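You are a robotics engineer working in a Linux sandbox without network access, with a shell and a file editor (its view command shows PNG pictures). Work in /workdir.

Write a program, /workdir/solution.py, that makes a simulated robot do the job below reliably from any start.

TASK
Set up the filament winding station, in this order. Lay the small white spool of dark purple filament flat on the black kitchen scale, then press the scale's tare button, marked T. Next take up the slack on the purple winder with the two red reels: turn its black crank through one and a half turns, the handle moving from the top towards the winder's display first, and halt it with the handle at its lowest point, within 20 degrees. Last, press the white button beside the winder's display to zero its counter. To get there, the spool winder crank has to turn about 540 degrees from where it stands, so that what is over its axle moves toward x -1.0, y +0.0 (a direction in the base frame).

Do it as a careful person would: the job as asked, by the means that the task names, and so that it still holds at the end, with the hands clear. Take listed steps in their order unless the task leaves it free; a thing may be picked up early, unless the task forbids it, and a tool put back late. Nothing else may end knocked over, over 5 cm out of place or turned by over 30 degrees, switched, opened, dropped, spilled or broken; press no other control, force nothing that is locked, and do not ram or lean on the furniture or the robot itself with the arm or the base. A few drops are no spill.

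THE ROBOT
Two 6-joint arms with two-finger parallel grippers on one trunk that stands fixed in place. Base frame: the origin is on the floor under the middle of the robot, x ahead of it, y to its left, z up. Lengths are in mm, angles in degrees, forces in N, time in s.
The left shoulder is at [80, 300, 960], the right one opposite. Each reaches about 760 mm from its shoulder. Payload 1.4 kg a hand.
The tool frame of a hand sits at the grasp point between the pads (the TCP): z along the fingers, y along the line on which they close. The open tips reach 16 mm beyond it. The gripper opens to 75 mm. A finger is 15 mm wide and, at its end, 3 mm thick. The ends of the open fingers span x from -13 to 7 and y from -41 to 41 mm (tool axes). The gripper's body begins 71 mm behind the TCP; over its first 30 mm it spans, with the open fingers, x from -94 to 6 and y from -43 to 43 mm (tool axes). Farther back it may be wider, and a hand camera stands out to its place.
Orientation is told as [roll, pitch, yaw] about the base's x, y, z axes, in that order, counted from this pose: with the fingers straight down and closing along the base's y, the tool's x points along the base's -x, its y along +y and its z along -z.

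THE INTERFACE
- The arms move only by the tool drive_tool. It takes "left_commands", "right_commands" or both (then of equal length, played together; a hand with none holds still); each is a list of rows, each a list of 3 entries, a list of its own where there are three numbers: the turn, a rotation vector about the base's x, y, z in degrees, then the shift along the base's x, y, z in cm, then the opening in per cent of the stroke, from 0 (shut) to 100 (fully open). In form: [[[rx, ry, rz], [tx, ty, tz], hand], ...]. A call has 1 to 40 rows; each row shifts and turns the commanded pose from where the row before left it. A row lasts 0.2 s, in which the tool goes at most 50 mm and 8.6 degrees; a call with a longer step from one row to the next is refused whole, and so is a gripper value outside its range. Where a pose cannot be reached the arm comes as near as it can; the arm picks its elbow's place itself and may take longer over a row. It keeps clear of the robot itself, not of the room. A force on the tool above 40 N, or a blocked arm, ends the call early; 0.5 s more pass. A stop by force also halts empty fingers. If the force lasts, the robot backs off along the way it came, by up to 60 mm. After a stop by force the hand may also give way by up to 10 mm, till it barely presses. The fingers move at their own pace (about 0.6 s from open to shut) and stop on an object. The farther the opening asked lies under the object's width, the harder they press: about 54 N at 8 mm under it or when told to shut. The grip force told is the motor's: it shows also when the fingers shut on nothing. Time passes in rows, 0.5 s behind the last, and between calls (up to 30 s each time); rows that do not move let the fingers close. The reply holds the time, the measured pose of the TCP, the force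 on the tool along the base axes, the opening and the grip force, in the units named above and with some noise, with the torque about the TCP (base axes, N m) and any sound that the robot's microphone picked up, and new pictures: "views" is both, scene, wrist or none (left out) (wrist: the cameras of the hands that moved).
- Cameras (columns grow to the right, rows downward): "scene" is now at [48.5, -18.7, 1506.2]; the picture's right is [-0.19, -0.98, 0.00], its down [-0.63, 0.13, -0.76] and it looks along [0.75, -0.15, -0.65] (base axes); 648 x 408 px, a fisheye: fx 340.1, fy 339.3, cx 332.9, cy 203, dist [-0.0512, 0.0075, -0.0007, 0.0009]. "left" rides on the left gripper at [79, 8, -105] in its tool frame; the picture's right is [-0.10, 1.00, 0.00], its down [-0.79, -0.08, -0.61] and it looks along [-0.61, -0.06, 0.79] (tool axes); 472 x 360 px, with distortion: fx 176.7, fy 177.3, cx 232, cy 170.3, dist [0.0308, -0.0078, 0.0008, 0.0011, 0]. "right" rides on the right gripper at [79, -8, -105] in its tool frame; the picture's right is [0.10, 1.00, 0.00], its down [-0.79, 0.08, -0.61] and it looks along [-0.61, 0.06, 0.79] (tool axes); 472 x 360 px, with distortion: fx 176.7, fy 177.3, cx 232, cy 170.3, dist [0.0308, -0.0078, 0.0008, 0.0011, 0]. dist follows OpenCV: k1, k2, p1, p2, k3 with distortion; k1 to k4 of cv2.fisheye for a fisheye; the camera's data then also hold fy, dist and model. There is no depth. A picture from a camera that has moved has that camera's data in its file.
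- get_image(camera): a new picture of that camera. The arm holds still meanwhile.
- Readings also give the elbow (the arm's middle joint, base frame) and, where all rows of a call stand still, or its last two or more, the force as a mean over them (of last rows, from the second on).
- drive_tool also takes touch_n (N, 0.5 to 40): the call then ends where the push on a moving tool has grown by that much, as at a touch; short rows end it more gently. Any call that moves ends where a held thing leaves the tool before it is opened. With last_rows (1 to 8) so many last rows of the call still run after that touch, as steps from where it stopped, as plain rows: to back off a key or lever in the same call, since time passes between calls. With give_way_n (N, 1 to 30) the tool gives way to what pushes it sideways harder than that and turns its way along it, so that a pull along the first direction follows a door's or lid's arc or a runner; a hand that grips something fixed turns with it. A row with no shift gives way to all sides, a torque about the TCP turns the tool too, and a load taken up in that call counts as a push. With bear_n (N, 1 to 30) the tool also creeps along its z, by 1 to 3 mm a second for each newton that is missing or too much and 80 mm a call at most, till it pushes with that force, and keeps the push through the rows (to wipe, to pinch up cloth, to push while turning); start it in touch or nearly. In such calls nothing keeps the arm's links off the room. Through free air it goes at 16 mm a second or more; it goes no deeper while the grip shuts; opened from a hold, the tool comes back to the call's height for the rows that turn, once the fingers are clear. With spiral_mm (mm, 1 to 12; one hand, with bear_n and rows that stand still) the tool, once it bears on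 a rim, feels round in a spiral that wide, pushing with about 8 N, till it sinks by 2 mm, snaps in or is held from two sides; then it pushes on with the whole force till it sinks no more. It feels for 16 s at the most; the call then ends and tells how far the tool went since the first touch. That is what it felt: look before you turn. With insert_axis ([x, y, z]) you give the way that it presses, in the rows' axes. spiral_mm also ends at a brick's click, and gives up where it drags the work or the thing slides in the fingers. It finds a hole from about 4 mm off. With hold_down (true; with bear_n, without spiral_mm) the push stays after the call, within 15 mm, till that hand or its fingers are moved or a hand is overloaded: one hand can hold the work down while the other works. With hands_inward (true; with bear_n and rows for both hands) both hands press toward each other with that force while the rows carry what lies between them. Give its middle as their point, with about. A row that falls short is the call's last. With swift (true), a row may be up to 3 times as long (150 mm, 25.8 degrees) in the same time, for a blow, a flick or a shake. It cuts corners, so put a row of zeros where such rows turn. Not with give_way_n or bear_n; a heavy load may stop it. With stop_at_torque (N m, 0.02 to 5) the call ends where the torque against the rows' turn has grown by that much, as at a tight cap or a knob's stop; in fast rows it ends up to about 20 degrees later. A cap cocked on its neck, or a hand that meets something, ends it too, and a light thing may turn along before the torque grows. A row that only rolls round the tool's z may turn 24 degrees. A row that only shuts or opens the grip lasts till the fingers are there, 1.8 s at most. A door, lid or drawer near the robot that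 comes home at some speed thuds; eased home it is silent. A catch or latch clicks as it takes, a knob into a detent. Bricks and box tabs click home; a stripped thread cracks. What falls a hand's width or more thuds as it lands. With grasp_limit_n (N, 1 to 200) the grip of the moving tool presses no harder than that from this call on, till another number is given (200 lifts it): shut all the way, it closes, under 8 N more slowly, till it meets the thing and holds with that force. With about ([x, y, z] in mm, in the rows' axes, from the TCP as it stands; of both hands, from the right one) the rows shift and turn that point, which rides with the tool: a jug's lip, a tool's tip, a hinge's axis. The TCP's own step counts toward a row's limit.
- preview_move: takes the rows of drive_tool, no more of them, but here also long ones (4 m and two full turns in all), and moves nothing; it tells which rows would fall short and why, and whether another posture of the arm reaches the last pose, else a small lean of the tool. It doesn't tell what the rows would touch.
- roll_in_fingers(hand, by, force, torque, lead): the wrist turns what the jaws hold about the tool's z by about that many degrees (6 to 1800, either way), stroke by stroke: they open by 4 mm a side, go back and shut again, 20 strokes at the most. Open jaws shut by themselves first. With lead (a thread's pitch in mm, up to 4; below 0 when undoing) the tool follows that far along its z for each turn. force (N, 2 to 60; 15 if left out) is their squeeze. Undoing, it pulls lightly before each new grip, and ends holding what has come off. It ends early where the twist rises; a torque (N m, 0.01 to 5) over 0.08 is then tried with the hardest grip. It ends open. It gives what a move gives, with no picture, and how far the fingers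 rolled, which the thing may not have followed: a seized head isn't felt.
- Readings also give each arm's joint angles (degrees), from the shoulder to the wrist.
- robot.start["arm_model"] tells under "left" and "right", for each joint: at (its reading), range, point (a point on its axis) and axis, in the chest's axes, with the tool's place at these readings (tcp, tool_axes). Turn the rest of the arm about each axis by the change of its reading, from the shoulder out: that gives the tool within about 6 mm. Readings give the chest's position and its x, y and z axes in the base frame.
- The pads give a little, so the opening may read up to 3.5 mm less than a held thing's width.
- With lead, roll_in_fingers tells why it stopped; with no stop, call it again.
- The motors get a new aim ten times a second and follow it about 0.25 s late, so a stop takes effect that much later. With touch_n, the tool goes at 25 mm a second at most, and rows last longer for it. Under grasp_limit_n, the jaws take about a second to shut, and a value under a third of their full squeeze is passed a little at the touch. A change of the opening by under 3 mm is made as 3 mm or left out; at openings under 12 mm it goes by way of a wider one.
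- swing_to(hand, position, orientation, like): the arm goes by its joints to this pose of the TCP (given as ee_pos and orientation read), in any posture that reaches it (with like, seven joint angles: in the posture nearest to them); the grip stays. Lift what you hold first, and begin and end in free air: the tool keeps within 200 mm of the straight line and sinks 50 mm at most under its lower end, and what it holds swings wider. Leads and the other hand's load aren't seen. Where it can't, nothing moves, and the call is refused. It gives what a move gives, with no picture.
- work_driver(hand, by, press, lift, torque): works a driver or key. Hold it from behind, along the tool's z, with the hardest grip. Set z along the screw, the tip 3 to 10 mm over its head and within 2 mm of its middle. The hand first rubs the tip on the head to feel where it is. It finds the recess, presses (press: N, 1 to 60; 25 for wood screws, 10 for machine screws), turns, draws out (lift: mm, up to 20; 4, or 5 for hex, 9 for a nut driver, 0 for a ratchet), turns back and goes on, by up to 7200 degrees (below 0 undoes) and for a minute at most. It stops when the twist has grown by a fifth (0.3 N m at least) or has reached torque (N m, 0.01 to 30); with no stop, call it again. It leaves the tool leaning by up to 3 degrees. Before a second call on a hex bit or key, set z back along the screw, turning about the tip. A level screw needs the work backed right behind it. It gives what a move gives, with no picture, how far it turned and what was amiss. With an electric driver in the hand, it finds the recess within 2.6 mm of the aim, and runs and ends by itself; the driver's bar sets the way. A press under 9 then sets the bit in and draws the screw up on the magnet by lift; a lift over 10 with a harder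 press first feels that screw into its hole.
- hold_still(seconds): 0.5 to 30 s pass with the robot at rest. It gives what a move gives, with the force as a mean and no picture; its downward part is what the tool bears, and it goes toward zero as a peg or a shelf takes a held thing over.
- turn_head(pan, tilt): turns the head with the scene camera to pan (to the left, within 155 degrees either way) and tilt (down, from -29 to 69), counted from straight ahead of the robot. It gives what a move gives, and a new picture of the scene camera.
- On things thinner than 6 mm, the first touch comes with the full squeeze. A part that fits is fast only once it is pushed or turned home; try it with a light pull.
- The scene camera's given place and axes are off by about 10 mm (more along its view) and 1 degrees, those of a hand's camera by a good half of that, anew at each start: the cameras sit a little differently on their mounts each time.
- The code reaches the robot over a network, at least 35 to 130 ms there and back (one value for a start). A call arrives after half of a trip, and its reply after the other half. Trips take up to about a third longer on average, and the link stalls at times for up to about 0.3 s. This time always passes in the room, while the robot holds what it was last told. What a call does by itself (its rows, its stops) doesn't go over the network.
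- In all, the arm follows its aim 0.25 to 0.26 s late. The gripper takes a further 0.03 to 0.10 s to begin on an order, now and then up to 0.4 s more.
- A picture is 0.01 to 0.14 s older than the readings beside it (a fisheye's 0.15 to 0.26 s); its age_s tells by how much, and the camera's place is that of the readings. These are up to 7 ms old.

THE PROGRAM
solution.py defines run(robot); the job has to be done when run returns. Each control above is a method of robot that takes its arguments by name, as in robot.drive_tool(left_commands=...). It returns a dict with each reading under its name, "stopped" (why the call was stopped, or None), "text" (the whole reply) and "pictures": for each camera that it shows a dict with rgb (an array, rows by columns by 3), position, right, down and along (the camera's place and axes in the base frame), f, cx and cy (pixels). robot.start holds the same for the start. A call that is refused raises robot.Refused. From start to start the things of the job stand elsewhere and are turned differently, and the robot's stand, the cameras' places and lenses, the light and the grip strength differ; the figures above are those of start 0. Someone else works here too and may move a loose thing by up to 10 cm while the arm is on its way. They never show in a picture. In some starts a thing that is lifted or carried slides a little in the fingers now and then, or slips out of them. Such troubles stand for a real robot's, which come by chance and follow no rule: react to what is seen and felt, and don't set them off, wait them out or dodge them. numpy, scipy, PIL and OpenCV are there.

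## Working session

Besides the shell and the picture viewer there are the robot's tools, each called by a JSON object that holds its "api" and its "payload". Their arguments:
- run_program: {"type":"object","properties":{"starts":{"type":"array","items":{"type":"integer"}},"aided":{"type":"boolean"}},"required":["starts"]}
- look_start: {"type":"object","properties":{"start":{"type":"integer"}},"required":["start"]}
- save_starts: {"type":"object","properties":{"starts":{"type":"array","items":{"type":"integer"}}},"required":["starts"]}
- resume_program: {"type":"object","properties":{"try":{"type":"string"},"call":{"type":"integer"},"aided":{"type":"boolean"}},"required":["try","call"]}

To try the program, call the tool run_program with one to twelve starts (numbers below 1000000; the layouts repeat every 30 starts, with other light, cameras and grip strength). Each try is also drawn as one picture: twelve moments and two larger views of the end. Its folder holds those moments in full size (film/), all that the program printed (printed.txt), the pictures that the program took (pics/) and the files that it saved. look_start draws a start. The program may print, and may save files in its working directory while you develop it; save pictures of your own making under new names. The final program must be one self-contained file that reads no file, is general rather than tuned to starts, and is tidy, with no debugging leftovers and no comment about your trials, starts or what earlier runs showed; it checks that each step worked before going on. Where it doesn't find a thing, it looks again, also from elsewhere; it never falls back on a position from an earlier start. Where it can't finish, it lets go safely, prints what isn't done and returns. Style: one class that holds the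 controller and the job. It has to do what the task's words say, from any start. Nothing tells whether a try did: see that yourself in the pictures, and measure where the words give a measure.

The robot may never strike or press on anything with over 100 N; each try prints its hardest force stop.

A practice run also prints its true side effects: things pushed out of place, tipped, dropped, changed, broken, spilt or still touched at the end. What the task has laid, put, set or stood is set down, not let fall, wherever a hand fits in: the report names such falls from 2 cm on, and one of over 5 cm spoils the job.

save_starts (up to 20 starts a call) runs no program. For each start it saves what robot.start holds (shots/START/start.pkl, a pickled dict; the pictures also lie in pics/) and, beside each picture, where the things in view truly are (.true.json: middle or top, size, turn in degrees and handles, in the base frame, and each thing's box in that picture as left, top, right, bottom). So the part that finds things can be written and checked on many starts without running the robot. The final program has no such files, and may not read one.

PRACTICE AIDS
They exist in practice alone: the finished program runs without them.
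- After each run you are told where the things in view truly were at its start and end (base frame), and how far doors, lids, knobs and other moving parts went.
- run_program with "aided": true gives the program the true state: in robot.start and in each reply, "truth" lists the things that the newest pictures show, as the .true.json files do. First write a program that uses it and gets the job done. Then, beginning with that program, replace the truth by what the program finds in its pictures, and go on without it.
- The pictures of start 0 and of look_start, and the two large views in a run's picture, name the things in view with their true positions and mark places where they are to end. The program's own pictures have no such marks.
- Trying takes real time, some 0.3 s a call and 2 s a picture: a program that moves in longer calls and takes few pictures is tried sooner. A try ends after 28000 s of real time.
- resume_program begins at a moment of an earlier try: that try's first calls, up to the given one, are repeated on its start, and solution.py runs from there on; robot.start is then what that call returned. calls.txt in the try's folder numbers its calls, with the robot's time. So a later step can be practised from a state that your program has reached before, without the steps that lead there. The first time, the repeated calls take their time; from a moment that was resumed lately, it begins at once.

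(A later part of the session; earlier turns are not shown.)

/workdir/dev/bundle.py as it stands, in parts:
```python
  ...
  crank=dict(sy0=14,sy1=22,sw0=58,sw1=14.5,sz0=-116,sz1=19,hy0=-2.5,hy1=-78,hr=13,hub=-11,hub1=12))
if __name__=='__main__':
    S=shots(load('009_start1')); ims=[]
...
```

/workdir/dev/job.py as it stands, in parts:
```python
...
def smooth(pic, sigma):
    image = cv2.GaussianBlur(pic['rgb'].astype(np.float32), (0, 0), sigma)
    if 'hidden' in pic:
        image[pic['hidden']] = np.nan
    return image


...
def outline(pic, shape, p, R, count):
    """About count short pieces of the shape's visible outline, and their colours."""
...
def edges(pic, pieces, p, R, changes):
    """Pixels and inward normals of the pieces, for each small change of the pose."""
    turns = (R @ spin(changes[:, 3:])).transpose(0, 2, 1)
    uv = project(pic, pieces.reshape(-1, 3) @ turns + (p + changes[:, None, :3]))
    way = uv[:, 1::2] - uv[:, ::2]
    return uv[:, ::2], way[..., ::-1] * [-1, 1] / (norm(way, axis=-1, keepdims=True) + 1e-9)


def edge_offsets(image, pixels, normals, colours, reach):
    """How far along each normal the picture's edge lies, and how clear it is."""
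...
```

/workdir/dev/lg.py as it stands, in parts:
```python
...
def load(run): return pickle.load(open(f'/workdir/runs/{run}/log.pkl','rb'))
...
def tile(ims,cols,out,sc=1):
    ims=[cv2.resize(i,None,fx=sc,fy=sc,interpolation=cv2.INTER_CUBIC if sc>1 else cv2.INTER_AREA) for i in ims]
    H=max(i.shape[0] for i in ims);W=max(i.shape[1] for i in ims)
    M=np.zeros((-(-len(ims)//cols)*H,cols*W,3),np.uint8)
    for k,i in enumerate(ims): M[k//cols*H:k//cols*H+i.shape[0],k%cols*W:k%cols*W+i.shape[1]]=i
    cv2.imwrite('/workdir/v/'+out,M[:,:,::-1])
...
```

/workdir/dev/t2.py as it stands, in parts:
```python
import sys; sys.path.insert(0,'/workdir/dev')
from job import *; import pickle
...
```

{"api": "run_program", "payload": {"starts": [5], "aided": true}}

```text
start 5: the program ran to its end; ended at 200 s after 125 calls; force stops 0; side effects: none; picture: runs/010_start5/film.png
truly, at the start (base frame, mm): part-used spool middle [584.0, 64.0, 881.0], turned 161.0 degrees; kitchen scale pan top [638.0, 250.0, 878.0], turned -90.0 degrees; spool winder crank middle [650.0, -136.0, 993.0], turned to 0.0 degrees (shut 0.0, open 360.0); spool winder zero button middle [502.0, -175.0, 900.0], slid to -0.0 (shut 0.0, open 3.0); kitchen scale middle [620.0, 250.0, 869.0], turned -90.0 degrees; model turret middle [550.0, 580.0, 883.0], turned 0.0 degrees; drying bench third drawer middle [680.0, 396.0, 733.0], slid to 0.0 (shut 0.0, open 330.0); printed knob middle [650.0, 580.0, 874.0], turned 0.0 degrees; drying bench fourth drawer middle [680.0, -31.0, 733.0], slid to 0.0 (shut 0.0, open 330.0); turntable scanner start button middle [812.0, 145.0, 895.0], slid to -0.0 (shut 0.0, open 3.0)
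truly, at the end (base frame, mm): part-used spool middle [641.0, 250.0, 899.0], turned 159.0 degrees; kitchen scale tare button middle [534.0, 195.0, 879.0], slid to -0.0 (shut 0.0, open 2.0); spool winder crank middle [650.0, -136.0, 987.0], turned to 542.0 degrees (shut 0.0, open 360.0); model turret middle [550.0, 580.0, 883.0], turned 0.0 degrees; dark gel tin middle [540.0, 695.0, 870.0], turned -80.0 degrees; load bracket middle [615.0, 670.0, 882.0], turned -70.0 degrees; printed knob middle [650.0, 580.0, 874.0], turned 0.0 degrees; load bracket middle [615.0, 750.0, 882.0], turned -90.0 degrees; kitchen scale middle [620.0, 250.0, 869.0], turned -90.0 degrees; lab oven heat dial middle [694.0, 720.0, 990.0], turned to 0.0 degrees (shut 0.0, open 180.0); lab oven start button middle [700.0, 720.0, 920.0], slid to -0.0 (shut 0.0, open 3.0)
truly, parts that move: spool winder crank turns from 0 (shut) to 360 (open) degrees: 0 at the start, -0.2 to 542 on the way, 542 at the end; spool winder zero button slides from 0 (shut) to 3 (open) mm: -0 at the start, -0 to 0.8 on the way, -0 at the end; drying bench third drawer slides from 0 (shut) to 330 (open) mm: 0 at the start, 0 to 0 on the way, 0 at the end; drying bench fourth drawer slides from 0 (shut) to 330 (open) mm: 0 at the start, 0 to 0 on the way, 0 at the end; turntable scanner start button slides from 0 (shut) to 3 (open) mm: -0 at the start, -0 to -0 on the way, -0 at the end; lab oven heat dial turns from 0 (shut) to 180 (open) degrees: 0 at the start, 0 to 0 on the way, 0 at the end; lab oven start button slides from 0 (shut) to 3 (open) mm: -0 at the start, -0 to -0 on the way, -0 at the end; right spare dry box lid turns from 0 (shut) to 115 (open) degrees: -0 at the start, -0 to -0 on the way, -0 at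 the end
  -245.   921.5] err [-0.7 -0.9 -0.9] [ 0.2  0.1 -0.1] F [1.8, 0.5, 0.9] gap 52.1 elbow 101.6
108 wind/turn_crank [ 656.6 -244.9  920.7] gap 75.0 0.1
109 wind/turn_crank/move [ 573.4 -277.3  948.3] err [-1.8  0.4 -2.5] [0.2 0.5 0.3] F [7.5, -2.0, -2.7] gap 75.0 elbow 123.1
110 wind/view_crank/move [ 498.1 -345.1 1055.8] err [0.6 0.4 2. ] [-0.5  0.1 -0. ] F [-4.9, 2.2, -5.7] gap 75.0 elbow 74.3
111   FIT tips wind/view_crank q=0.62 [-6.4 -1.4  3.2] d [-6.4 -1.4  3.2] r [ 0. -0. -0.]
111   FIT crank wind/view_crank q=0.58 [ 646.9 -193.9  989.9] d [0.3 0.8 1.1] r [-0.5 -1.9 -0.5] true angle 542.0
111   FIT handle wind/view_crank q=0.64 [ 643.5 -192.   986.6] d [-0.  0. -0.] r [ 0.  -0.1 -0. ] true angle 542.0
Done: turn the crank
112 zero/view_counter/move [ 474.9 -153.6  988.1] err [-0.5  0.3 -0.9] [0.  0.1 0.1] F [-4.2, -3.2, -1.1] gap 75.0 elbow 99.0
113   FIT tips zero/view_counter q=0.62 [-6.5 -1.4  3.2] d [-6.5 -1.4  3.2] r [ 0. -0. -0.]
113   FIT COUNTER zero/view_counter q=0.80 [ 513.9 -168.8  900.7] d [13.4  0.1 -3.3] r [2.  1.4 0.3]
114 zero/press [ 475.1 -154.9  988.7] gap 0.0 35.6
115 zero/press/move [ 509.  -173.1  948.5] err [-0.7 -1.1 -1.6] [ 0.   0.2 -0.1] F [-7.5, -2.2, -0.9] gap 0.0 elbow 99.2
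116   FIT COUNTER zero/press q=0.77 [ 512.2 -172.6  904.1] d [-3.7 -0.6  1.9] r [-0.1  0.3 -0.2]
117 zero/press/move [ 505.  -172.6  931.6] err [-1.2 -0.1 -0.4] [0.1 0.1 0. ] F [0.2, -0.3, 1.4] gap 0.0 elbow 102.6
   >> heard: click
118 zero/press/ease [ 508.6 -171.9  922.3] err [2.4 0.6 4.3] [ 0.5 -1.1 -0.1] F [-1.6, -0.7, 4.0] gap 0.0 elbow 104.6
119 zero/press [ 509.3 -170.8  920.3] err [3.1 1.7 2.3] [ 0.5 -1.1  0. ] F [-1.4, -1.0, 1.0] gap 0.0 elbow 104.6
120 zero/press [ 510.  -172.   921.6] err [3.8 0.5 1.6] [ 0.3 -1.  -0.3] F [-5.0, -1.5, -1.5] gap 0.0 elbow 104.1
121 zero/press/ease [ 506.8 -172.5  955.7] err [0.6 0.  0.7] [ 0.5 -0.4  0.1] F [-0.5, -0.7, -1.9] gap 0.0 elbow 99.0
122 zero/view_counter/move [ 491.6 -158.2  988. ] err [ 0.7 -1.2  0.8] [ 0.1 -0.3  0.1] F [-1.3, -1.7, -3.1] gap 74.3 elbow 94.7
123   FIT tips zero/view_counter q=0.63 [-6.7 -1.3  3.3] d [-6.7 -1.3  3.3] r [ 0. -0. -0.]
123   FIT COUNTER zero/view_counter q=0.78 [ 513.4 -171.3  903. ] d [-2.5  0.8  0.8] r [ 0.5 -1.7  0.6]
Done: zero the counter
124 park/move [ 430.5 -157.2 1002.2] err [0.5 1.  2.2] [ 0.2 -0.4  0. ] F [-1.3, -2.0, -2.7] gap 74.3 elbow 92.5
125 park/move [ 319.9 -501.4  983.2] err [-0.1 -1.4 -1.8] [-0.1  0.5 -0.2] F [-4.8, 3.9, -3.3] gap 74.3 elbow 85.2
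```

```bash
cd /workdir; cut -c1-175 runs/010_start5/printed.txt | grep -v 'turn_crank \[' | sed 's/lay_spool\///' | head -120
cat > dev/fv.py <<'E'
import sys,pickle; sys.path.insert(0,'/workdir/dev')
from job import *; from lg import tile
def fits(run): return pickle.load(open(f'/workdir/runs/{run}/fits.pkl','rb'))
def draw(pic,shape,p,R,label='',size=(480,360),pad=14):
    pieces,col=outline(pic,shape,p,R,200); uv,n=edges(pic,pieces,p,R,np.zeros((1,6))); uv=uv[0]
    off,w=edge_offsets(smooth(pic,.6),uv,n[0],col,2); H,W=pic['rgb'].shape[:2]
    lo=np.clip(uv.min(0)-pad,0,[W-20,H-20]); hi=np.clip(uv.max(0)+pad,20,[W,H]); sc=min(size/(hi-lo)); c=(lo+hi)/2
    s=sc if pic['model']=='fisheye' else -sc; M=np.array([[s,0,size[0]/2-s*c[0]],[0,s,size[1]/2-s*c[1]]],float)
    im=pic['rgb'].copy()
    if 'hidden' in pic: im[pic['hidden'],2]=np.minimum(255,im[pic['hidden'],2].astype(int)+70)
    im=cv2.warpAffine(im,M,size,flags=cv2.INTER_CUBIC)
    for q,o,ww in zip(uv@M[:,:2].T+M[:,2],off,w): cv2.circle(im,tuple((q*16).astype(int).tolist()),18,(0,255,0) if abs(o)<1 and ww>.4 else (255,0,0),-1,cv2.LINE_AA,4)
    cv2.putText(im,label,(3,14),0,.5,(255,255,0),1); return im
def show(f,tag=''): return draw(f['pic'],f['shape'],*f['out'][:2],f"{tag}{f['call']} {f['where'].split('/')[-1]} {f['out'][2]:.2f}")
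if __name__=='__main__':
    F=fits(sys.argv[1]); F=[f for f in F if len(sys.argv)<3 or any(a in f['where']+' '+f['name'] or a==str(f['call']) for a in sys.argv[2:])]
    tile([show(f) for f in F],4,'a.png')
E
python3 dev/fv.py 010_start5 lay_spool/ tare wind/ zero/
```

```text
  1 survey/park/move [367.4 300.5 976.3] err [-0.4  0.   1.3] [-0.1  0.1  0. ] F [0.7, -0.3, -2.4] gap 75.0 elbow 84.2
  2 survey/park/move [322.3 501.8 984.4] err [ 2.3  1.8 -0.6] [ 0.4 -0.3  0.3] F [-2.1, -2.9, -1.5] gap 75.0 elbow 82.3
  3 survey/park/move [ 369.8 -302.   974.8] err [-0.8 -0.3 -0.2] [-0.   0.1  0. ] F [-1.1, 0.0, -4.3] gap 75.0 elbow 84.9
  4 survey/park/move [ 321.  -500.4  984.1] err [ 1.  -0.4 -0.9] [0.2 0.2 0.2] F [0.6, -0.9, 0.1] gap 75.0 elbow 82.1
  5   FIT SPOOL survey q=0.81 [584.5  72.2 902.1] d [-65.5  72.2   0.1] r [-0. -0.  0.]
  6   FIT SCALE view_scale/survey q=0.84 [643.4 262.3 877.8] d [ -6.6 262.3  -0.2] r [-0.   0.  -0.1]
  7 view_scale/move [508.9 228.5 982.1] err [ 0.5  1.2 -0.7] [ 0.2  0.1 -0.2] F [0.0, 1.4, 0.6] gap 75.0 elbow 79.0
  8   FIT tips view_scale q=0.56 [ 1.2 -0.3  3.9] d [ 1.2 -0.3  3.9] r [-0.  0.  0.]
  8   FIT SCALE view_scale q=0.91 [633.5 258.3 864.8] d [ -9.9  -4.  -13.1] r [-0.1  3.4  3.7]
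  9 grip_spool/move [472.8 107.1 986.7] err [-1.7 -0.1 -0.4] [ 0.1  0.3 -0.2] F [-6.8, 3.3, -3.0] gap 75.0 elbow 71.0
 10   FIT tips grip_spool q=0.53 [ 1.3 -0.3  3.8] d [ 1.3 -0.3  3.8] r [-0.  0.  0.]
 10   FIT SPOOL grip_spool q=0.81 [588.4  68.5 901.2] d [ 4.  -3.7 -0.9] r [ 0.5 -1.5  0. ]
 11 grip_spool/move [577.6 118.  939.4] err [-0.8  2.5  2.2] [ 0.1 -0.   0.5] F [-12.1, 4.8, -3.3] gap 75.0 elbow 55.5
 12   FIT tips grip_spool q=0.53 [ 1.3 -0.4  4. ] d [ 1.3 -0.4  4. ] r [-0.  0.  0.]
 12   FIT SPOOL grip_spool q=0.82 [587.1  67.  898.6] d [-1.3 -1.6 -2.5] r [-0.7  0.6 -0. ]
 13 grip_spool/move [586.5 113.6 916. ] err [-0.8 -0.3 -1.5] [-0.   0.1 -0.1] F [1.6, -1.1, 1.1] gap 75.0 elbow 58.1
 14 grip_spool/ease [585.7 113.7 887.7] err [-1.6 -0.2 -1.8] [ 0.2  0.3 -0.2] F [-3.5, 1.9, 1.3] gap 75.0 elbow 63.4
 15 grip_spool [587.7 112.8 888. ] gap 49.8 50.1
   TRUTH part-used spool [583.0, 66.0, 881.0] -> [582.0, 68.0, 910.0] 159.0 1
 16 move [586.6 112.9 919.3] err [-1.1  0.1 -4.7] [ 0.7  0.6 -0.4] F [8.0, -2.6, -4.1] gap 49.8 elbow 55.7
 17   FIT SPOOL held_spool q=0.86 [584.9  69.7 929.2] d [-1.7  3.8  0.9] r [ 0.5 -0.4  0. ]
 18 move [585.8 113.5 918.5] err [-0.7  0.7 -1.8] [0.3 0.1 0.1] F [-0.7, 0.0, -3.3] gap 49.8 elbow 55.6
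 19   FIT SPOOL held_spool q=0.86 [583.6  69.8 928.3] d [-2.2  3.3  0.8] r [0.3 0.1 0. ]
   TRUTH part-used spool [580.0, 67.0, 910.0] -> [640.0, 254.0, 918.0] 159.0 1
 20 move [644.5 296.  925.6] err [0.4 2.3 5.1] [ 0.2 -0.2  0.2] F [-9.4, -0.5, -4.9] gap 49.8 elbow 41.9
 21   FIT SPOOL held_spool q=0.84 [642.  252.6 935.8] d [-2.5  3.6  1.2] r [ 0.3 -0.3  0. ]
   TRUTH part-used spool [640.0, 254.0, 918.0] -> [640.0, 253.0, 901.0] 159.0 1
 22 set_down/ease [644.3 292.6 908.7] err [-0.1 -0.7  4.7] [ 0.1 -0.4 -0.2] F [3.8, 0.5, -1.5] gap 49.8 elbow 47.4
   TRUTH part-used spool [640.0, 253.0, 901.0] -> [641.0, 250.0, 899.0] 159.0 0
 23 set_down [644.8 290.9 904.8] err [ 0.4 -2.4  2.8] [-0.8 -0.4 -0.3] F [5.8, -0.2, 4.4] gap 49.8 elbow 48.5
 24 set_down/release_spool [644.6 291.  900.6] gap 74.8 0.2
 25 set_down/release_spool/move [640.  287.2 937.1] err [ 0.4 -3.8 -3.5] [-0.7  0.2  0. ] F [-2.7, 0.0, -1.4] gap 74.8 elbow 39.2
 26 set_down/release_spool/move [580.3 290.3 978.7] err [-4.3 -0.7 -6.9] [ 0.   1.  -0.2] F [-7.3, 0.7, -5.6] gap 74.8 elbow 61.3
 27 view_scale/move [508.2 214.5 977.1] err [ 1.3 -0.5 -0.4] [-0.2 -0.2  0.2] F [-0.5, 0.9, -2.2] gap 74.8 elbow 73.8
 28   FIT tips view_scale q=0.60 [ 1.2 -0.2  3.6] d [ 1.2 -0.2  3.6] r [-0.  0.  0.]
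 28   FIT LOADED_SCALE view_scale q=0.94 [641.5 250.7 873.3] d [-0.4  0.7  0.8] r [0.4 0.2 0.2]
 28   FIT SPOOL lay_spool q=0.93 [642.4 249.7 917.8] d [0.4 0.2 2.2] r [-0.1 -1.1 -0. ]
Done: lay the spool on the scale
 29 tare/press [506.9 214.9 977.1] gap 0.0 39.5
 30 tare/press/move [535.9 195.2 927. ] err [1.5 0.4 1.7] [-0.4  0.1 -0. ] F [-0.1, 0.1, 1.8] gap 0.0 elbow 75.4
 31   FIT LOADED_SCALE tare/press q=0.95 [641.9 249.6 874. ] d [-0.   0.1  0.4] r [ 0.  -0.2  0.1]
 32 tare/press/move [535.1 194.5 906.2] err [ 0.8 -0.1  0.9] [-0.2 -0.3  0.1] F [2.0, -0.8, 1.5] gap 0.0 elbow 80.4
 33 tare/press/ease [534.1 193.9 893.5] err [-0.2 -0.7  2.2] [-0.2 -0.5  0.1] F [2.4, -0.4, 2.2] gap 0.0 elbow 83.1
   >> heard: click
 34 tare/press [533.3 195.  891.1] err [-1.   0.4 -0.2] [0.1 0.2 0. ] F [-4.2, 1.0, 0.0] gap 0.0 elbow 82.6
 35 tare/press [532.8 194.1 889.5] err [-1.5 -0.5 -1.8] [ 0.3  0.3 -0.2] F [-3.9, 2.0, 1.4] gap 0.0 elbow 82.6
 36 tare/press [532.7 195.3 893.9] err [-1.6  0.7  0.6] [0.2 0.2 0.2] F [1.8, 0.4, -2.6] gap 0.0 elbow 82.3
 37 tare/press/ease [534.  195.4 928.9] err [-0.3  0.8  0.6] [ 0.  -0.4  0.1] F [0.2, 0.3, -2.3] gap 0.0 elbow 76.7
 38 tare/view_scale/move [507.1 214.7 981.2] err [0.1 0.2 2.7] [ 0.  -0.3  0.1] F [1.6, -0.6, -2.8] gap 74.8 elbow 72.9
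 39   FIT tips tare/view_scale q=0.60 [ 1.2 -0.2  3.5] d [ 1.2 -0.2  3.5] r [-0.  0.  0.]
 39   FIT LOADED_SCALE tare/view_scale q=0.94 [642.1 251.8 873.3] d [ 0.2  2.3 -0.3] r [-0.   0.2  0.1]
Done: tare the scale
 40 wind/survey/park/move [ 429.2  214.8 1001.5] err [-0.8  0.1  1.5] [-0.2 -0.2 -0.3] F [6.9, -0.2, 2.5] gap 74.8 elbow 90.9
 41 wind/survey/park/move [319.5 500.1 987.3] err [-0.5  0.1  2.3] [ 0.2 -0.1 -0.1] F [-4.1, -4.3, -3.1] gap 74.8 elbow 78.9
 42   FIT COUNTER wind/survey q=0.62 [ 500.4 -168.9  904. ] d [-149.6 -168.9   -0. ] r [-0.  -0.   0.3]
 43 wind/view_crank/move [ 499.6 -343.2 1055.2] err [0.2 0.7 0.2] [ 0.   0.2 -0.3] F [-6.7, 2.1, -4.2] gap 75.0 elbow 73.7
 44   FIT tips wind/view_crank q=0.61 [-6.4 -1.4  2.8] d [-6.4 -1.4  2.8] r [ 0. -0. -0.]
 44   FIT crank wind/view_crank q=0.60 [ 648.3 -199.8  981.6] d [-0.2 -6.7 -8.4] r [-3.1 -0.3 -0.5] true angle 0.0
 44   FIT handle wind/view_crank q=0.88 [ 646.7 -194.7  988.9] d [0.  0.  0.1] r [-0.   4.6  0. ] true angle 0.0
 45 wind/turn_crank/move [ 570.5 -282.1 1101.8] err [-1.1  0.4 -1.7] [-0.2  0.  -0. ] F [5.2, -2.5, 3.9] gap 75.0 elbow 90.3
 46 wind/turn_crank/move [ 616.2 -260.8 1080.8] err [0.1 0.9 2. ] [-0.3 -0.2  0. ] F [-6.9, 0.1, -2.9] gap 75.0 elbow 83.2
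 47   FIT tips wind/turn_crank q=0.61 [-6.3 -1.4  3.3] d [-6.3 -1.4  3.3] r [ 0. -0. -0.]
 47   FIT crank wind/turn_crank q=0.39 [ 643.7 -193.7  997.6] d [-3.   1.   8.8] r [ 0.8 -0.6 -0.4] true angle 0.0
 48 wind/turn_crank/move [ 659.3 -241.4 1056.3] err [-1.3 -0.5  2.2] [ 0.1 -0.1  0.3] F [-7.9, 0.1, -1.6] gap 75.0 elbow 73.8
109 wind/turn_crank/move [ 573.4 -277.3  948.3] err [-1.8  0.4 -2.5] [0.2 0.5 0.3] F [7.5, -2.0, -2.7] gap 75.0 elbow 123.1
110 wind/view_crank/move [ 498.1 -345.1 1055.8] err [0.6 0.4 2. ] [-0.5  0.1 -0. ] F [-4.9, 2.2, -5.7] gap 75.0 elbow 74.3
111   FIT tips wind/view_crank q=0.62 [-6.4 -1.4  3.2] d [-6.4 -1.4  3.2] r [ 0. -0. -0.]
111   FIT crank wind/view_crank q=0.58 [ 646.9 -193.9  989.9] d [0.3 0.8 1.1] r [-0.5 -1.9 -0.5] true angle 542.0
111   FIT handle wind/view_crank q=0.64 [ 643.5 -192.   986.6] d [-0.  0. -0.] r [ 0.  -0.1 -0. ] true angle 542.0
Done: turn the crank
112 zero/view_counter/move [ 474.9 -153.6  988.1] err [-0.5  0.3 -0.9] [0.  0.1 0.1] F [-4.2, -3.2, -1.1] gap 75.0 elbow 99.0
113   FIT tips zero/view_counter q=0.62 [-6.5 -1.4  3.2] d [-6.5 -1.4  3.2] r [ 0. -0. -0.]
113   FIT COUNTER zero/view_counter q=0.80 [ 513.9 -168.8  900.7] d [13.4  0.1 -3.3] r [2.  1.4 0.3]
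114 zero/press [ 475.1 -154.9  988.7] gap 0.0 35.6
115 zero/press/move [ 509.  -173.1  948.5] err [-0.7 -1.1 -1.6] [ 0.   0.2 -0.1] F [-7.5, -2.2, -0.9] gap 0.0 elbow 99.2
116   FIT COUNTER zero/press q=0.77 [ 512.2 -172.6  904.1] d [-3.7 -0.6  1.9] r [-0.1  0.3 -0.2]
117 zero/press/move [ 505.  -172.6  931.6] err [-1.2 -0.1 -0.4] [0.1 0.1 0. ] F [0.2, -0.3, 1.4] gap 0.0 elbow 102.6
   >> heard: click
118 zero/press/ease [ 508.6 -171.9  922.3] err [2.4 0.6 4.3] [ 0.5 -1.1 -0.1] F [-1.6, -0.7, 4.0] gap 0.0 elbow 104.6
119 zero/press [ 509.3 -170.8  920.3] err [3.1 1.7 2.3] [ 0.5 -1.1  0. ] F [-1.4, -1.0, 1.0] gap 0.0 elbow 104.6
120 zero/press [ 510.  -172.   921.6] err [3.8 0.5 1.6] [ 0.3 -1.  -0.3] F [-5.0, -1.5, -1.5] gap 0.0 elbow 104.1
121 zero/press/ease [ 506.8 -172.5  955.7] err [0.6 0.  0.7] [ 0.5 -0.4  0.1] F [-0.5, -0.7, -1.9] gap 0.0 elbow 99.0
122 zero/view_counter/move [ 491.6 -158.2  988. ] err [ 0.7 -1.2  0.8] [ 0.1 -0.3  0.1] F [-1.3, -1.7, -3.1] gap 74.3 elbow 94.7
123   FIT tips zero/view_counter q=0.63 [-6.7 -1.3  3.3] d [-6.7 -1.3  3.3] r [ 0. -0. -0.]
123   FIT COUNTER zero/view_counter q=0.78 [ 513.4 -171.3  903. ] d [-2.5  0.8  0.8] r [ 0.5 -1.7  0.6]
Done: zero the counter
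124 park/move [ 430.5 -157.2 1002.2] err [0.5 1.  2.2] [ 0.2 -0.4  0. ] F [-1.3, -2.0, -2.7] gap 74.3 elbow 92.5
125 park/move [ 319.9 -501.4  983.2] err [-0.1 -1.4 -1.8] [-0.1  0.5 -0.2] F [-4.8, 3.9, -3.3] gap 74.3 elbow 85.2
```

View /workdir/v/a.png

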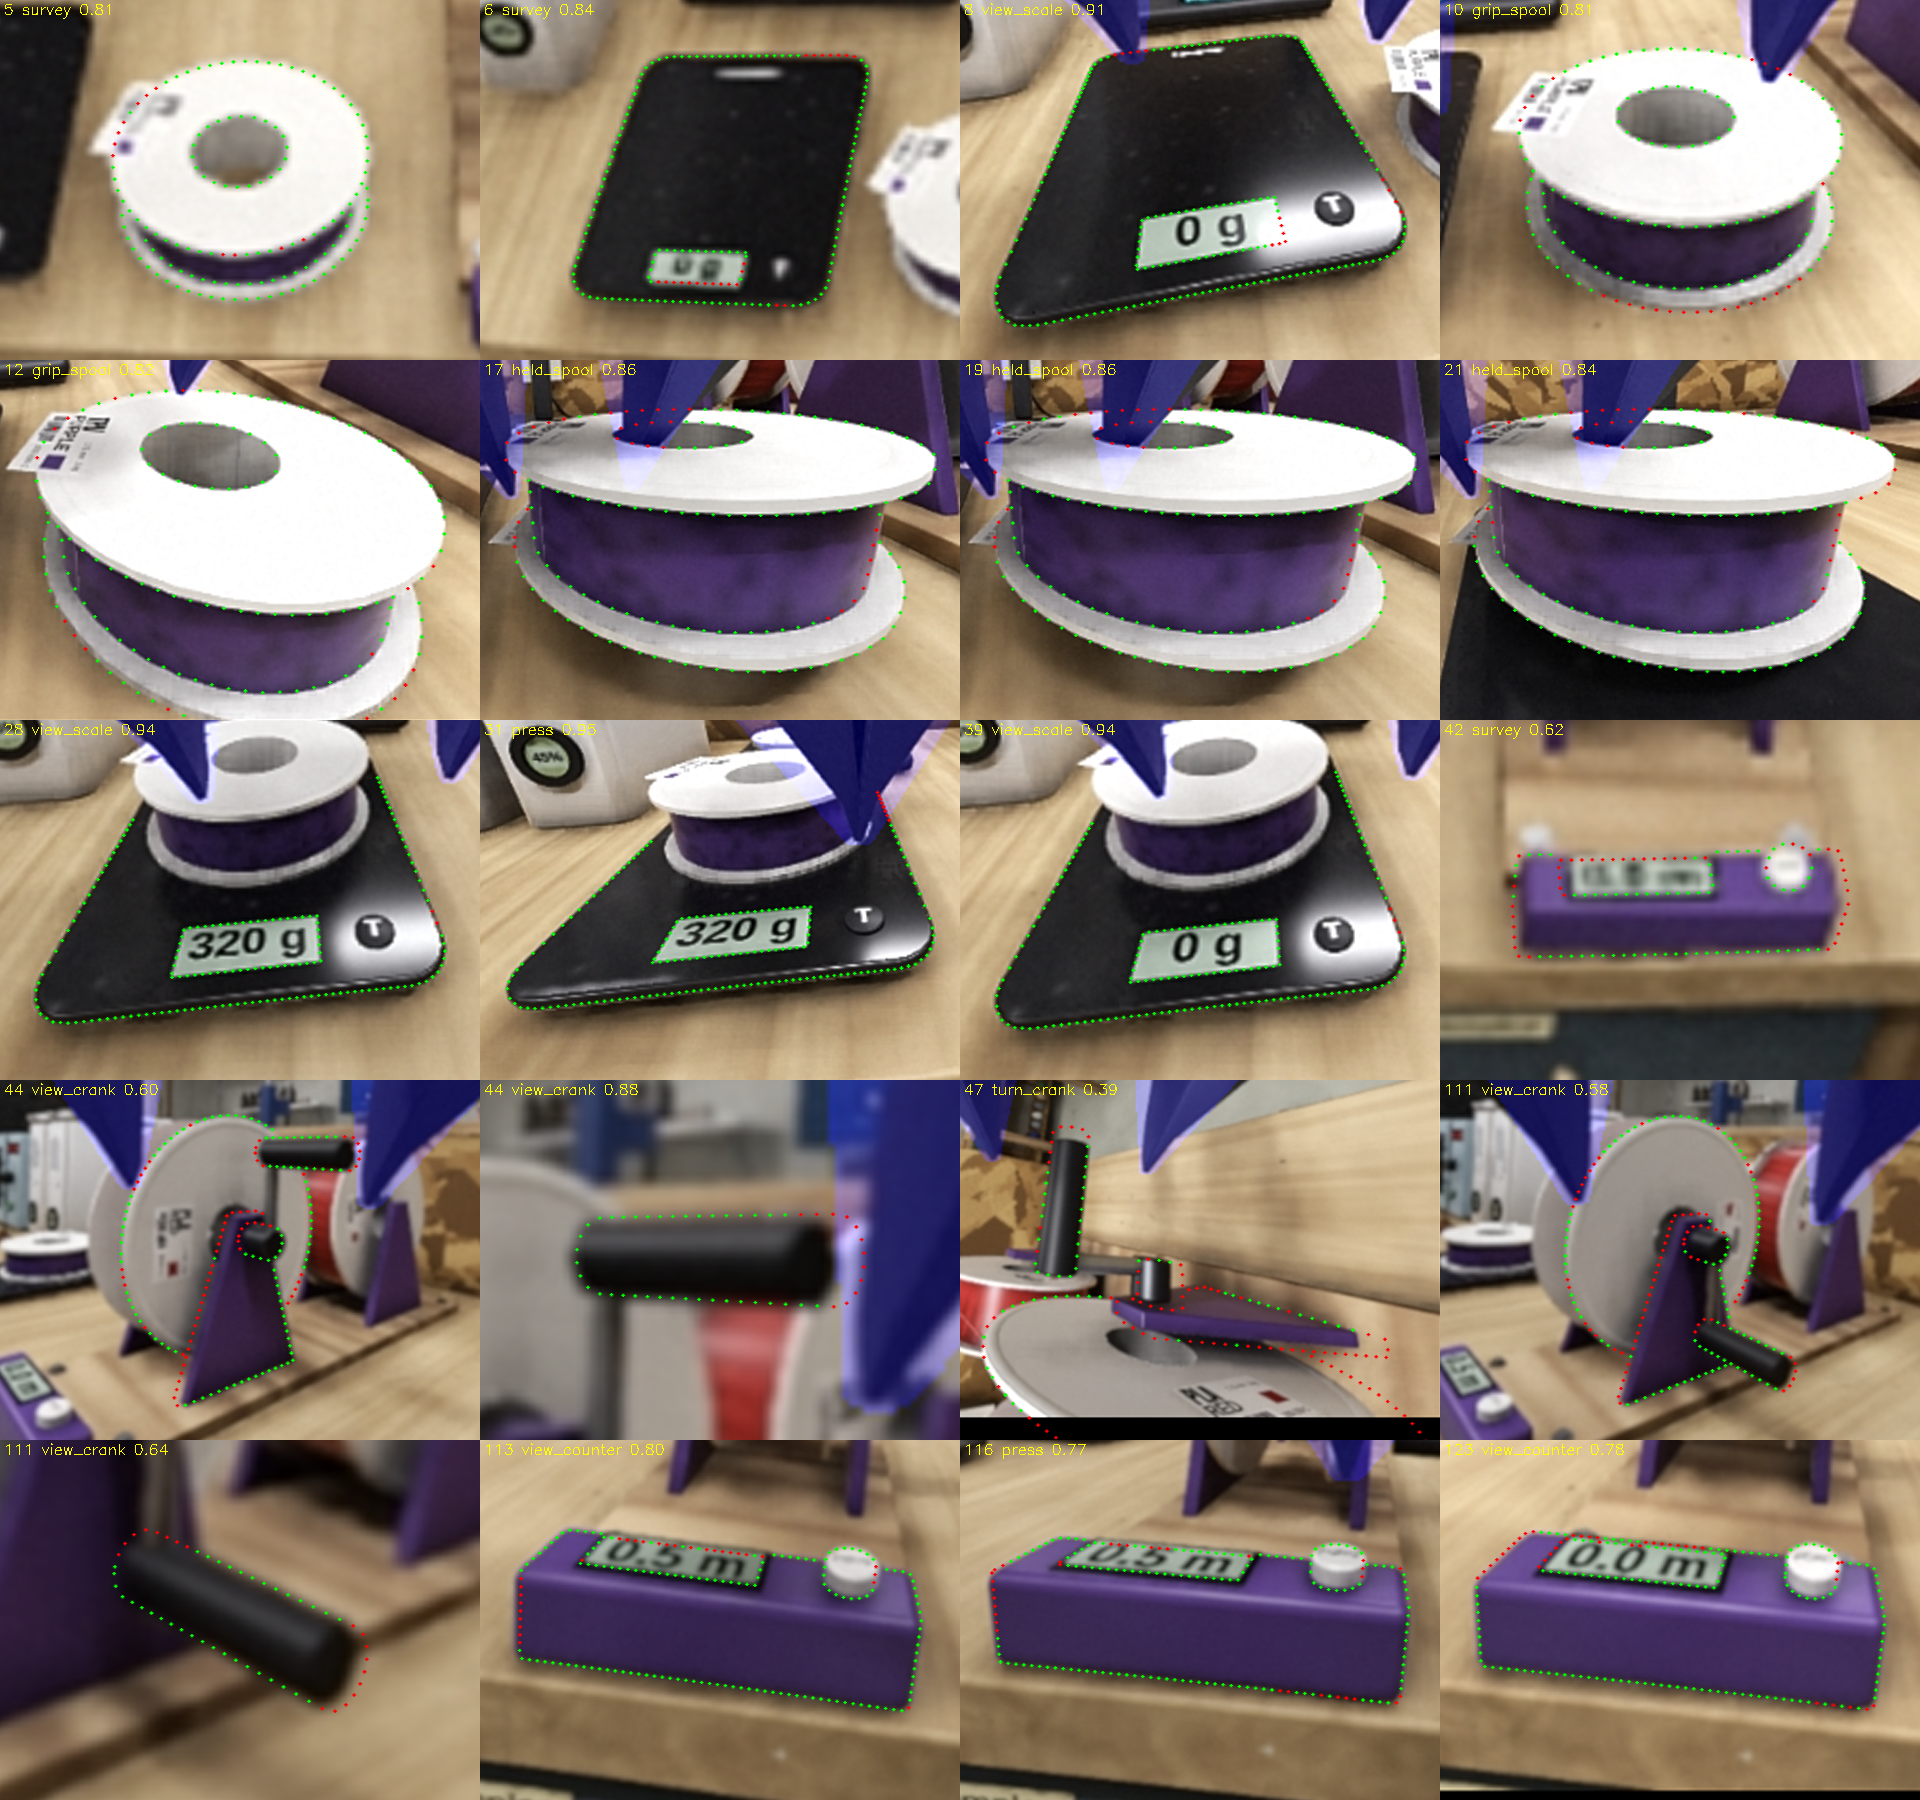

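{"api": "run_program", "payload": {"starts": [32,33,34,36,37,38,39,40,41,42,54,57], "aided": true}}

```text
start 32: the program ran to its end; ended at 216 s after 137 calls; force stops 0; side effects: none; picture: runs/011_start32/film.png
truly, at the start (base frame, mm): part-used spool middle [548.0, 28.0, 881.0], turned 154.0 degrees; kitchen scale pan top [638.0, 250.0, 878.0], turned -90.0 degrees; spool winder crank middle [650.0, -136.0, 993.0], turned to 0.0 degrees (shut 0.0, open 360.0); spool winder zero button middle [502.0, -175.0, 900.0], slid to -0.0 (shut 0.0, open 3.0); kitchen scale middle [620.0, 250.0, 869.0], turned -90.0 degrees; model turret middle [550.0, 580.0, 883.0], turned 0.0 degrees; drying bench third drawer middle [680.0, 396.0, 733.0], slid to 0.0 (shut 0.0, open 330.0); printed knob middle [650.0, 580.0, 874.0], turned 0.0 degrees; drying bench fourth drawer middle [680.0, -31.0, 733.0], slid to 0.0 (shut 0.0, open 330.0); turntable scanner start button middle [812.0, 145.0, 895.0], slid to -0.0 (shut 0.0, open 3.0)
truly, at the end (base frame, mm): part-used spool middle [643.0, 249.0, 899.0], turned 156.0 degrees; kitchen scale tare button middle [534.0, 195.0, 879.0], slid to -0.0 (shut 0.0, open 2.0); spool winder crank middle [650.0, -136.0, 987.0], turned to 541.1 degrees (shut 0.0, open 360.0); model turret middle [550.0, 580.0, 883.0], turned 0.0 degrees; dark gel tin middle [540.0, 695.0, 870.0], turned -80.0 degrees; load bracket middle [615.0, 670.0, 882.0], turned -70.0 degrees; printed knob middle [650.0, 580.0, 874.0], turned 0.0 degrees; load bracket middle [615.0, 750.0, 882.0], turned -90.0 degrees; kitchen scale middle [620.0, 250.0, 869.0], turned -90.0 degrees; lab oven heat dial middle [694.0, 720.0,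 990.0], turned to 0.0 degrees (shut 0.0, open 180.0); lab oven start button middle [700.0, 720.0, 920.0], slid to -0.0 (shut 0.0, open 3.0)
truly, parts that move: spool winder crank turns from 0 (shut) to 360 (open) degrees: 0 at the start, -1 to 541.1 on the way, 541.1 at the end; spool winder zero button slides from 0 (shut) to 3 (open) mm: -0 at the start, -0 to 3 on the way, -0 at the end; drying bench third drawer slides from 0 (shut) to 330 (open) mm: 0 at the start, 0 to 0 on the way, 0 at the end; drying bench fourth drawer slides from 0 (shut) to 330 (open) mm: 0 at the start, 0 to 0 on the way, 0 at the end; turntable scanner start button slides from 0 (shut) to 3 (open) mm: -0 at the start, -0 to -0 on the way, -0 at the end; lab oven heat dial turns from 0 (shut) to 180 (open) degrees: 0 at the start, 0 to 0 on the way, 0 at the end; lab oven start button slides from 0 (shut) to 3 (open) mm: -0 at the start, -0 to -0 on the way, -0 at the end; turntable scanner table turns from 0 (shut) to 360 (open) degrees: -0 at the start, -0 to -0 on the way, -0 at the end
3] gap 74.9 0.1
120 wind/turn_crank/move [ 587.5 -278.1  935.7] err [ 1.6  0.5 -2.2] [0.  0.2 0. ] F [6.9, -0.8, -2.8] gap 74.9 elbow 117.6
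121 wind/view_crank/move [ 507.4 -350.  1044. ] err [ 0.2 -0.5 -0.3] [-0.1 -0.1  0.1] F [0.6, -0.4, -2.7] gap 74.9 elbow 73.3
122   FIT tips wind/view_crank q=0.60 [ 6.3 -2.7  2.8] d [ 6.3 -2.7  2.8] r [-0. -0.  0.]
122   FIT crank wind/view_crank q=0.64 [ 644.8 -186.9  989. ] d [-8.8  9.1  9.7] r [ 2.8 -0.4  0.1] true angle 541.1
122   FIT handle wind/view_crank q=0.65 [ 644.6 -190.   980.1] d [-0.  0.  0.] r [-0.   0.3  0. ] true angle 541.1
Done: turn the crank
123 zero/view_counter/move [ 468.9 -176.1  987.1] err [-0.6 -0.4 -1.9] [-0.2  0.3  0.2] F [-4.5, -3.5, -1.3] gap 74.9 elbow 104.0
124   FIT tips zero/view_counter q=0.59 [ 6.3 -2.7  2.8] d [ 6.3 -2.7  2.8] r [-0. -0.  0.]
124   FIT COUNTER zero/view_counter q=0.82 [ 506.6 -181.   886.3] d [ 12.1   9.7 -17.6] r [-1.9  3.9  1.1]
125 zero/press [ 469.9 -176.   988.6] gap 0.0 43.9
126 zero/press/move [ 506.4 -178.4  937.4] err [-0.7  0.1  0.5] [ 0.1 -0.1 -0.2] F [-3.4, 0.2, 0.1] gap 0.0 elbow 99.2
127   FIT COUNTER zero/press q=0.78 [ 512.  -179.9  892.7] d [-1.3 -1.4  3.6] r [ 0.1  0.9 -0.4]
128 zero/press/move [ 505.4 -179.5  919.4] err [-1.   0.4 -1.3] [0.2 0.1 0.2] F [-1.5, 0.4, 1.4] gap 0.0 elbow 100.9
129 zero/press/ease [ 508.  -180.3  910.3] err [ 1.6 -0.4  3.6] [ 0.  -0.8 -0.3] F [-0.4, -0.4, 3.0] gap 0.0 elbow 102.7
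   >> heard: click
130 zero/press [ 507.3 -179.8  908.5] err [0.9 0.1 1.8] [-0.  -0.5 -0.1] F [-2.0, -1.2, 3.1] gap 0.0 elbow 102.6
131 zero/press [ 507.2 -180.2  908.1] err [ 0.8 -0.3  1.4] [-0.  -0.3 -0.1] F [-3.0, -0.9, 3.9] gap 0.0 elbow 102.5
132 zero/press [ 509.6 -180.   911.9] err [ 3.2 -0.1  3.2] [ 0.  -0.6 -0.3] F [-7.7, -2.2, -0.8] gap 0.0 elbow 101.8
133 zero/press/ease [ 508.3 -180.   945.9] err [ 1.9 -0.1  2.2] [ 0.  -0.4 -0.2] F [-4.8, -2.0, -3.4] gap 0.0 elbow 96.5
134 zero/view_counter/move [ 488.7 -162.9  979.3] err [0.4 0.6 5.3] [-0.  -0.6 -0.2] F [-4.4, -2.8, -4.0] gap 74.6 elbow 93.7
135   FIT tips zero/view_counter q=0.59 [ 6.3 -2.7  2.8] d [ 6.3 -2.7  2.8] r [-0. -0.  0.]
135   FIT COUNTER zero/view_counter q=0.85 [ 513.9 -179.5  890.6] d [ 0.6 -1.   1.5] r [ 0.4 -0.9  0.8]
Done: zero the counter
136 park/move [ 430.2 -163.2  999.8] err [ 0.2 -0.3 -0.2] [-0.2 -0.1  0.4] F [3.0, 0.7, -1.0] gap 74.6 elbow 88.1
137 park/move [ 319.3 -500.4  984.5] err [-0.7 -0.4 -0.5] [0.2 0.4 0.1] F [-5.0, 4.4, -2.7] gap 74.6 elbow 81.1

start 33: the program ran to its end; ended at 15 s after 8 calls; force stops 0; side effects: none; picture: runs/011_start33/film.png
truly, at the start (base frame, mm): part-used spool middle [562.0, 67.0, 881.0], turned -65.0 degrees; kitchen scale pan top [638.0, 300.0, 878.0], turned -90.0 degrees; kitchen scale tare button middle [534.0, 245.0, 879.0], slid to -0.0 (shut 0.0, open 2.0); spool winder crank middle [650.0, -86.0, 993.0], turned to 0.0 degrees (shut 0.0, open 360.0); spool winder zero button middle [502.0, -125.0, 900.0], slid to -0.0 (shut 0.0, open 3.0); kitchen scale middle [620.0, 300.0, 869.0], turned -90.0 degrees; drying bench third drawer middle [680.0, 446.0, 733.0], slid to 0.0 (shut 0.0, open 330.0);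 model turret middle [550.0, 630.0, 883.0], turned 0.0 degrees; printed knob middle [650.0, 630.0, 874.0], turned 0.0 degrees; drying bench fourth drawer middle [680.0, 19.0, 733.0], slid to 0.0 (shut 0.0, open 330.0)
truly, at the end (base frame, mm): part-used spool middle [562.0, 67.0, 881.0], turned -65.0 degrees; kitchen scale pan top [638.0, 300.0, 878.0], turned -90.0 degrees; kitchen scale tare button middle [534.0, 245.0, 879.0], slid to -0.0 (shut 0.0, open 2.0); spool winder crank middle [650.0, -86.0, 993.0], turned to 0.0 degrees (shut 0.0, open 360.0); model turret middle [550.0, 630.0, 883.0], turned 0.0 degrees; printed knob middle [650.0, 630.0, 874.0], turned 0.0 degrees; kitchen scale middle [620.0, 300.0, 869.0], turned -90.0 degrees; load bracket middle [615.0, 720.0, 882.0], turned -70.0 degrees; load bracket middle [615.0, 800.0, 882.0], turned -90.0 degrees; drying bench third drawer middle [680.0, 446.0, 733.0], slid to 0.0 (shut 0.0, open 330.0)
truly, parts that move: kitchen scale tare button slides from 0 (shut) to 2 (open) mm: -0 at the start, -0 to -0 on the way, -0 at the end; spool winder crank turns from 0 (shut) to 360 (open) degrees: 0 at the start, 0 to 0 on the way, 0 at the end; spool winder zero button slides from 0 (shut) to 3 (open) mm: -0 at the start, -0 to -0 on the way, -0 at the end; drying bench third drawer slides from 0 (shut) to 330 (open) mm: 0 at the start, 0 to 0 on the way, 0 at the end; drying bench fourth drawer slides from 0 (shut) to 330 (open) mm: 0 at the start, 0 to 0 on the way, 0 at the end
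  1 lay_spool/survey/park/move [368.9 300.5 974.8] err [-0.6 -0.3 -0.2] [-0.1  0.2  0. ] F [3.3, -0.2, 0.5] gap 75.0 elbow 84.8
  2 lay_spool/survey/park/move [319.6 499.8 984.7] err [-0.4 -0.2 -0.3] [-0.3  0.   0.4] F [-3.0, -3.3, -2.6] gap 75.0 elbow 82.6
  3 lay_spool/survey/park/move [ 368.4 -303.5  976. ] err [-1.1 -0.6  1. ] [ 0.   0.2 -0.2] F [-3.6, 0.3, -2.7] gap 75.0 elbow 84.6
  4 lay_spool/survey/park/move [ 320.6 -499.6  985.5] err [0.6 0.4 0.5] [ 0.2 -0.2 -0.2] F [-4.3, 3.9, -3.7] gap 75.0 elbow 82.5
  5   FIT SPOOL lay_spool/survey q=0.53 [554.5  60.6 902. ] d [-95.5  60.6  -0. ] r [ 0. -0.  0.]
  6   FIT SPOOL lay_spool/survey q=0.54 [557.   62.2 902. ] d [ -53.8 -160.1   -0. ] r [ 0. -0.  0.]
  7   FIT SPOOL lay_spool/survey q=0.54 [553.4  60.6 902. ] d [-57.4 282.9  -0. ] r [ 0. -0. -0.]
  8   FIT SPOOL lay_spool/survey q=0.51 [552.3  62.1 902. ] d [-97.7  62.1   0. ] r [-0. -0.  0.]
Stopped, as the spool is nowhere to be seen. Not done: lay the spool on the scale; tare the scale; turn the crank; zero the counter

start 34: the program ran to its end; ended at 193 s after 125 calls; force stops 0; side effects: none; picture: runs/011_start34/film.png
truly, at the start (base frame, mm): part-used spool middle [624.0, 91.0, 881.0], turned 77.0 degrees; kitchen scale pan top [688.0, 300.0, 878.0], turned -90.0 degrees; spool winder crank middle [700.0, -86.0, 993.0], turned to 0.0 degrees (shut 0.0, open 360.0); spool winder zero button middle [552.0, -125.0, 900.0], slid to -0.0 (shut 0.0, open 3.0); kitchen scale middle [670.0, 300.0, 869.0], turned -90.0 degrees; model turret middle [600.0, 630.0, 883.0], turned 0.0 degrees; drying bench third drawer middle [730.0, 446.0, 733.0], slid to 0.0 (shut 0.0, open 330.0); printed knob middle [700.0, 630.0, 874.0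], turned 0.0 degrees
truly, at the end (base frame, mm): part-used spool middle [699.0, 298.0, 899.0], turned 79.0 degrees; kitchen scale tare button middle [584.0, 245.0, 879.0], slid to -0.0 (shut 0.0, open 2.0); spool winder crank middle [700.0, -86.0, 987.0], turned to 540.2 degrees (shut 0.0, open 360.0); model turret middle [600.0, 630.0, 883.0], turned 0.0 degrees; dark gel tin middle [590.0, 745.0, 870.0], turned -80.0 degrees; kitchen scale middle [670.0, 300.0, 869.0], turned -90.0 degrees; printed knob middle [700.0, 630.0, 874.0], turned 0.0 degrees; load bracket middle [665.0, 720.0, 882.0], turned -70.0 degrees; dark gel tin middle [590.0, 840.0, 870.0], turned -86.0 degrees
truly, parts that move: spool winder crank turns from 0 (shut) to 360 (open) degrees: 0 at the start, -0.1 to 540.2 on the way, 540.2 at the end; spool winder zero button slides from 0 (shut) to 3 (open) mm: -0 at the start, -0 to 3 on the way, -0 at the end; drying bench third drawer slides from 0 (shut) to 330 (open) mm: 0 at the start, 0 to 0 on the way, 0 at the end; turntable scanner start button slides from 0 (shut) to 3 (open) mm: -0 at the start, -0 to -0 on the way, -0 at the end; turntable scanner table turns from 0 (shut) to 360 (open) degrees: -0 at the start, -0 to -0 on the way, -0 at the end; right spare dry box lid turns from 0 (shut) to 115 (open) degrees: -0 at the start, -0 to -0 on the way, -0 at the end; drying bench fourth drawer slides from 0 (shut) to 330 (open) mm: 0 at the start, 0 to 0 on the way, 0 at the end; kitchen scale tare button slides from 0 (shut) to 2 (open) mm: -0 at the start, -0 to 2 on the way, -0 at the end
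ank [ 713.4 -190.8  916.7] err [-0.1 -0.4 -0.2] [ 0.1 -0.2 -0.1] F [-0.7, 0.8, 1.7] gap 52.2 elbow 79.3
108 wind/turn_crank [ 713.6 -190.8  916.5] gap 75.0 0.0
109 wind/turn_crank/move [ 632.2 -220.4  953.3] err [-2.2  2.3 -1.6] [ 0.2  0.2 -0.1] F [7.5, -1.2, -2.6] gap 75.0 elbow 105.8
110 wind/view_crank/move [ 552.8 -290.8 1052.3] err [ 0.4 -0.3  1.2] [ 0.2 -0.   0.1] F [-1.2, 0.3, -2.2] gap 75.0 elbow 66.3
111   FIT tips wind/view_crank q=0.61 [ 5.7 -1.1 -4.6] d [ 5.7 -1.1 -4.6] r [-0.  0. -0.]
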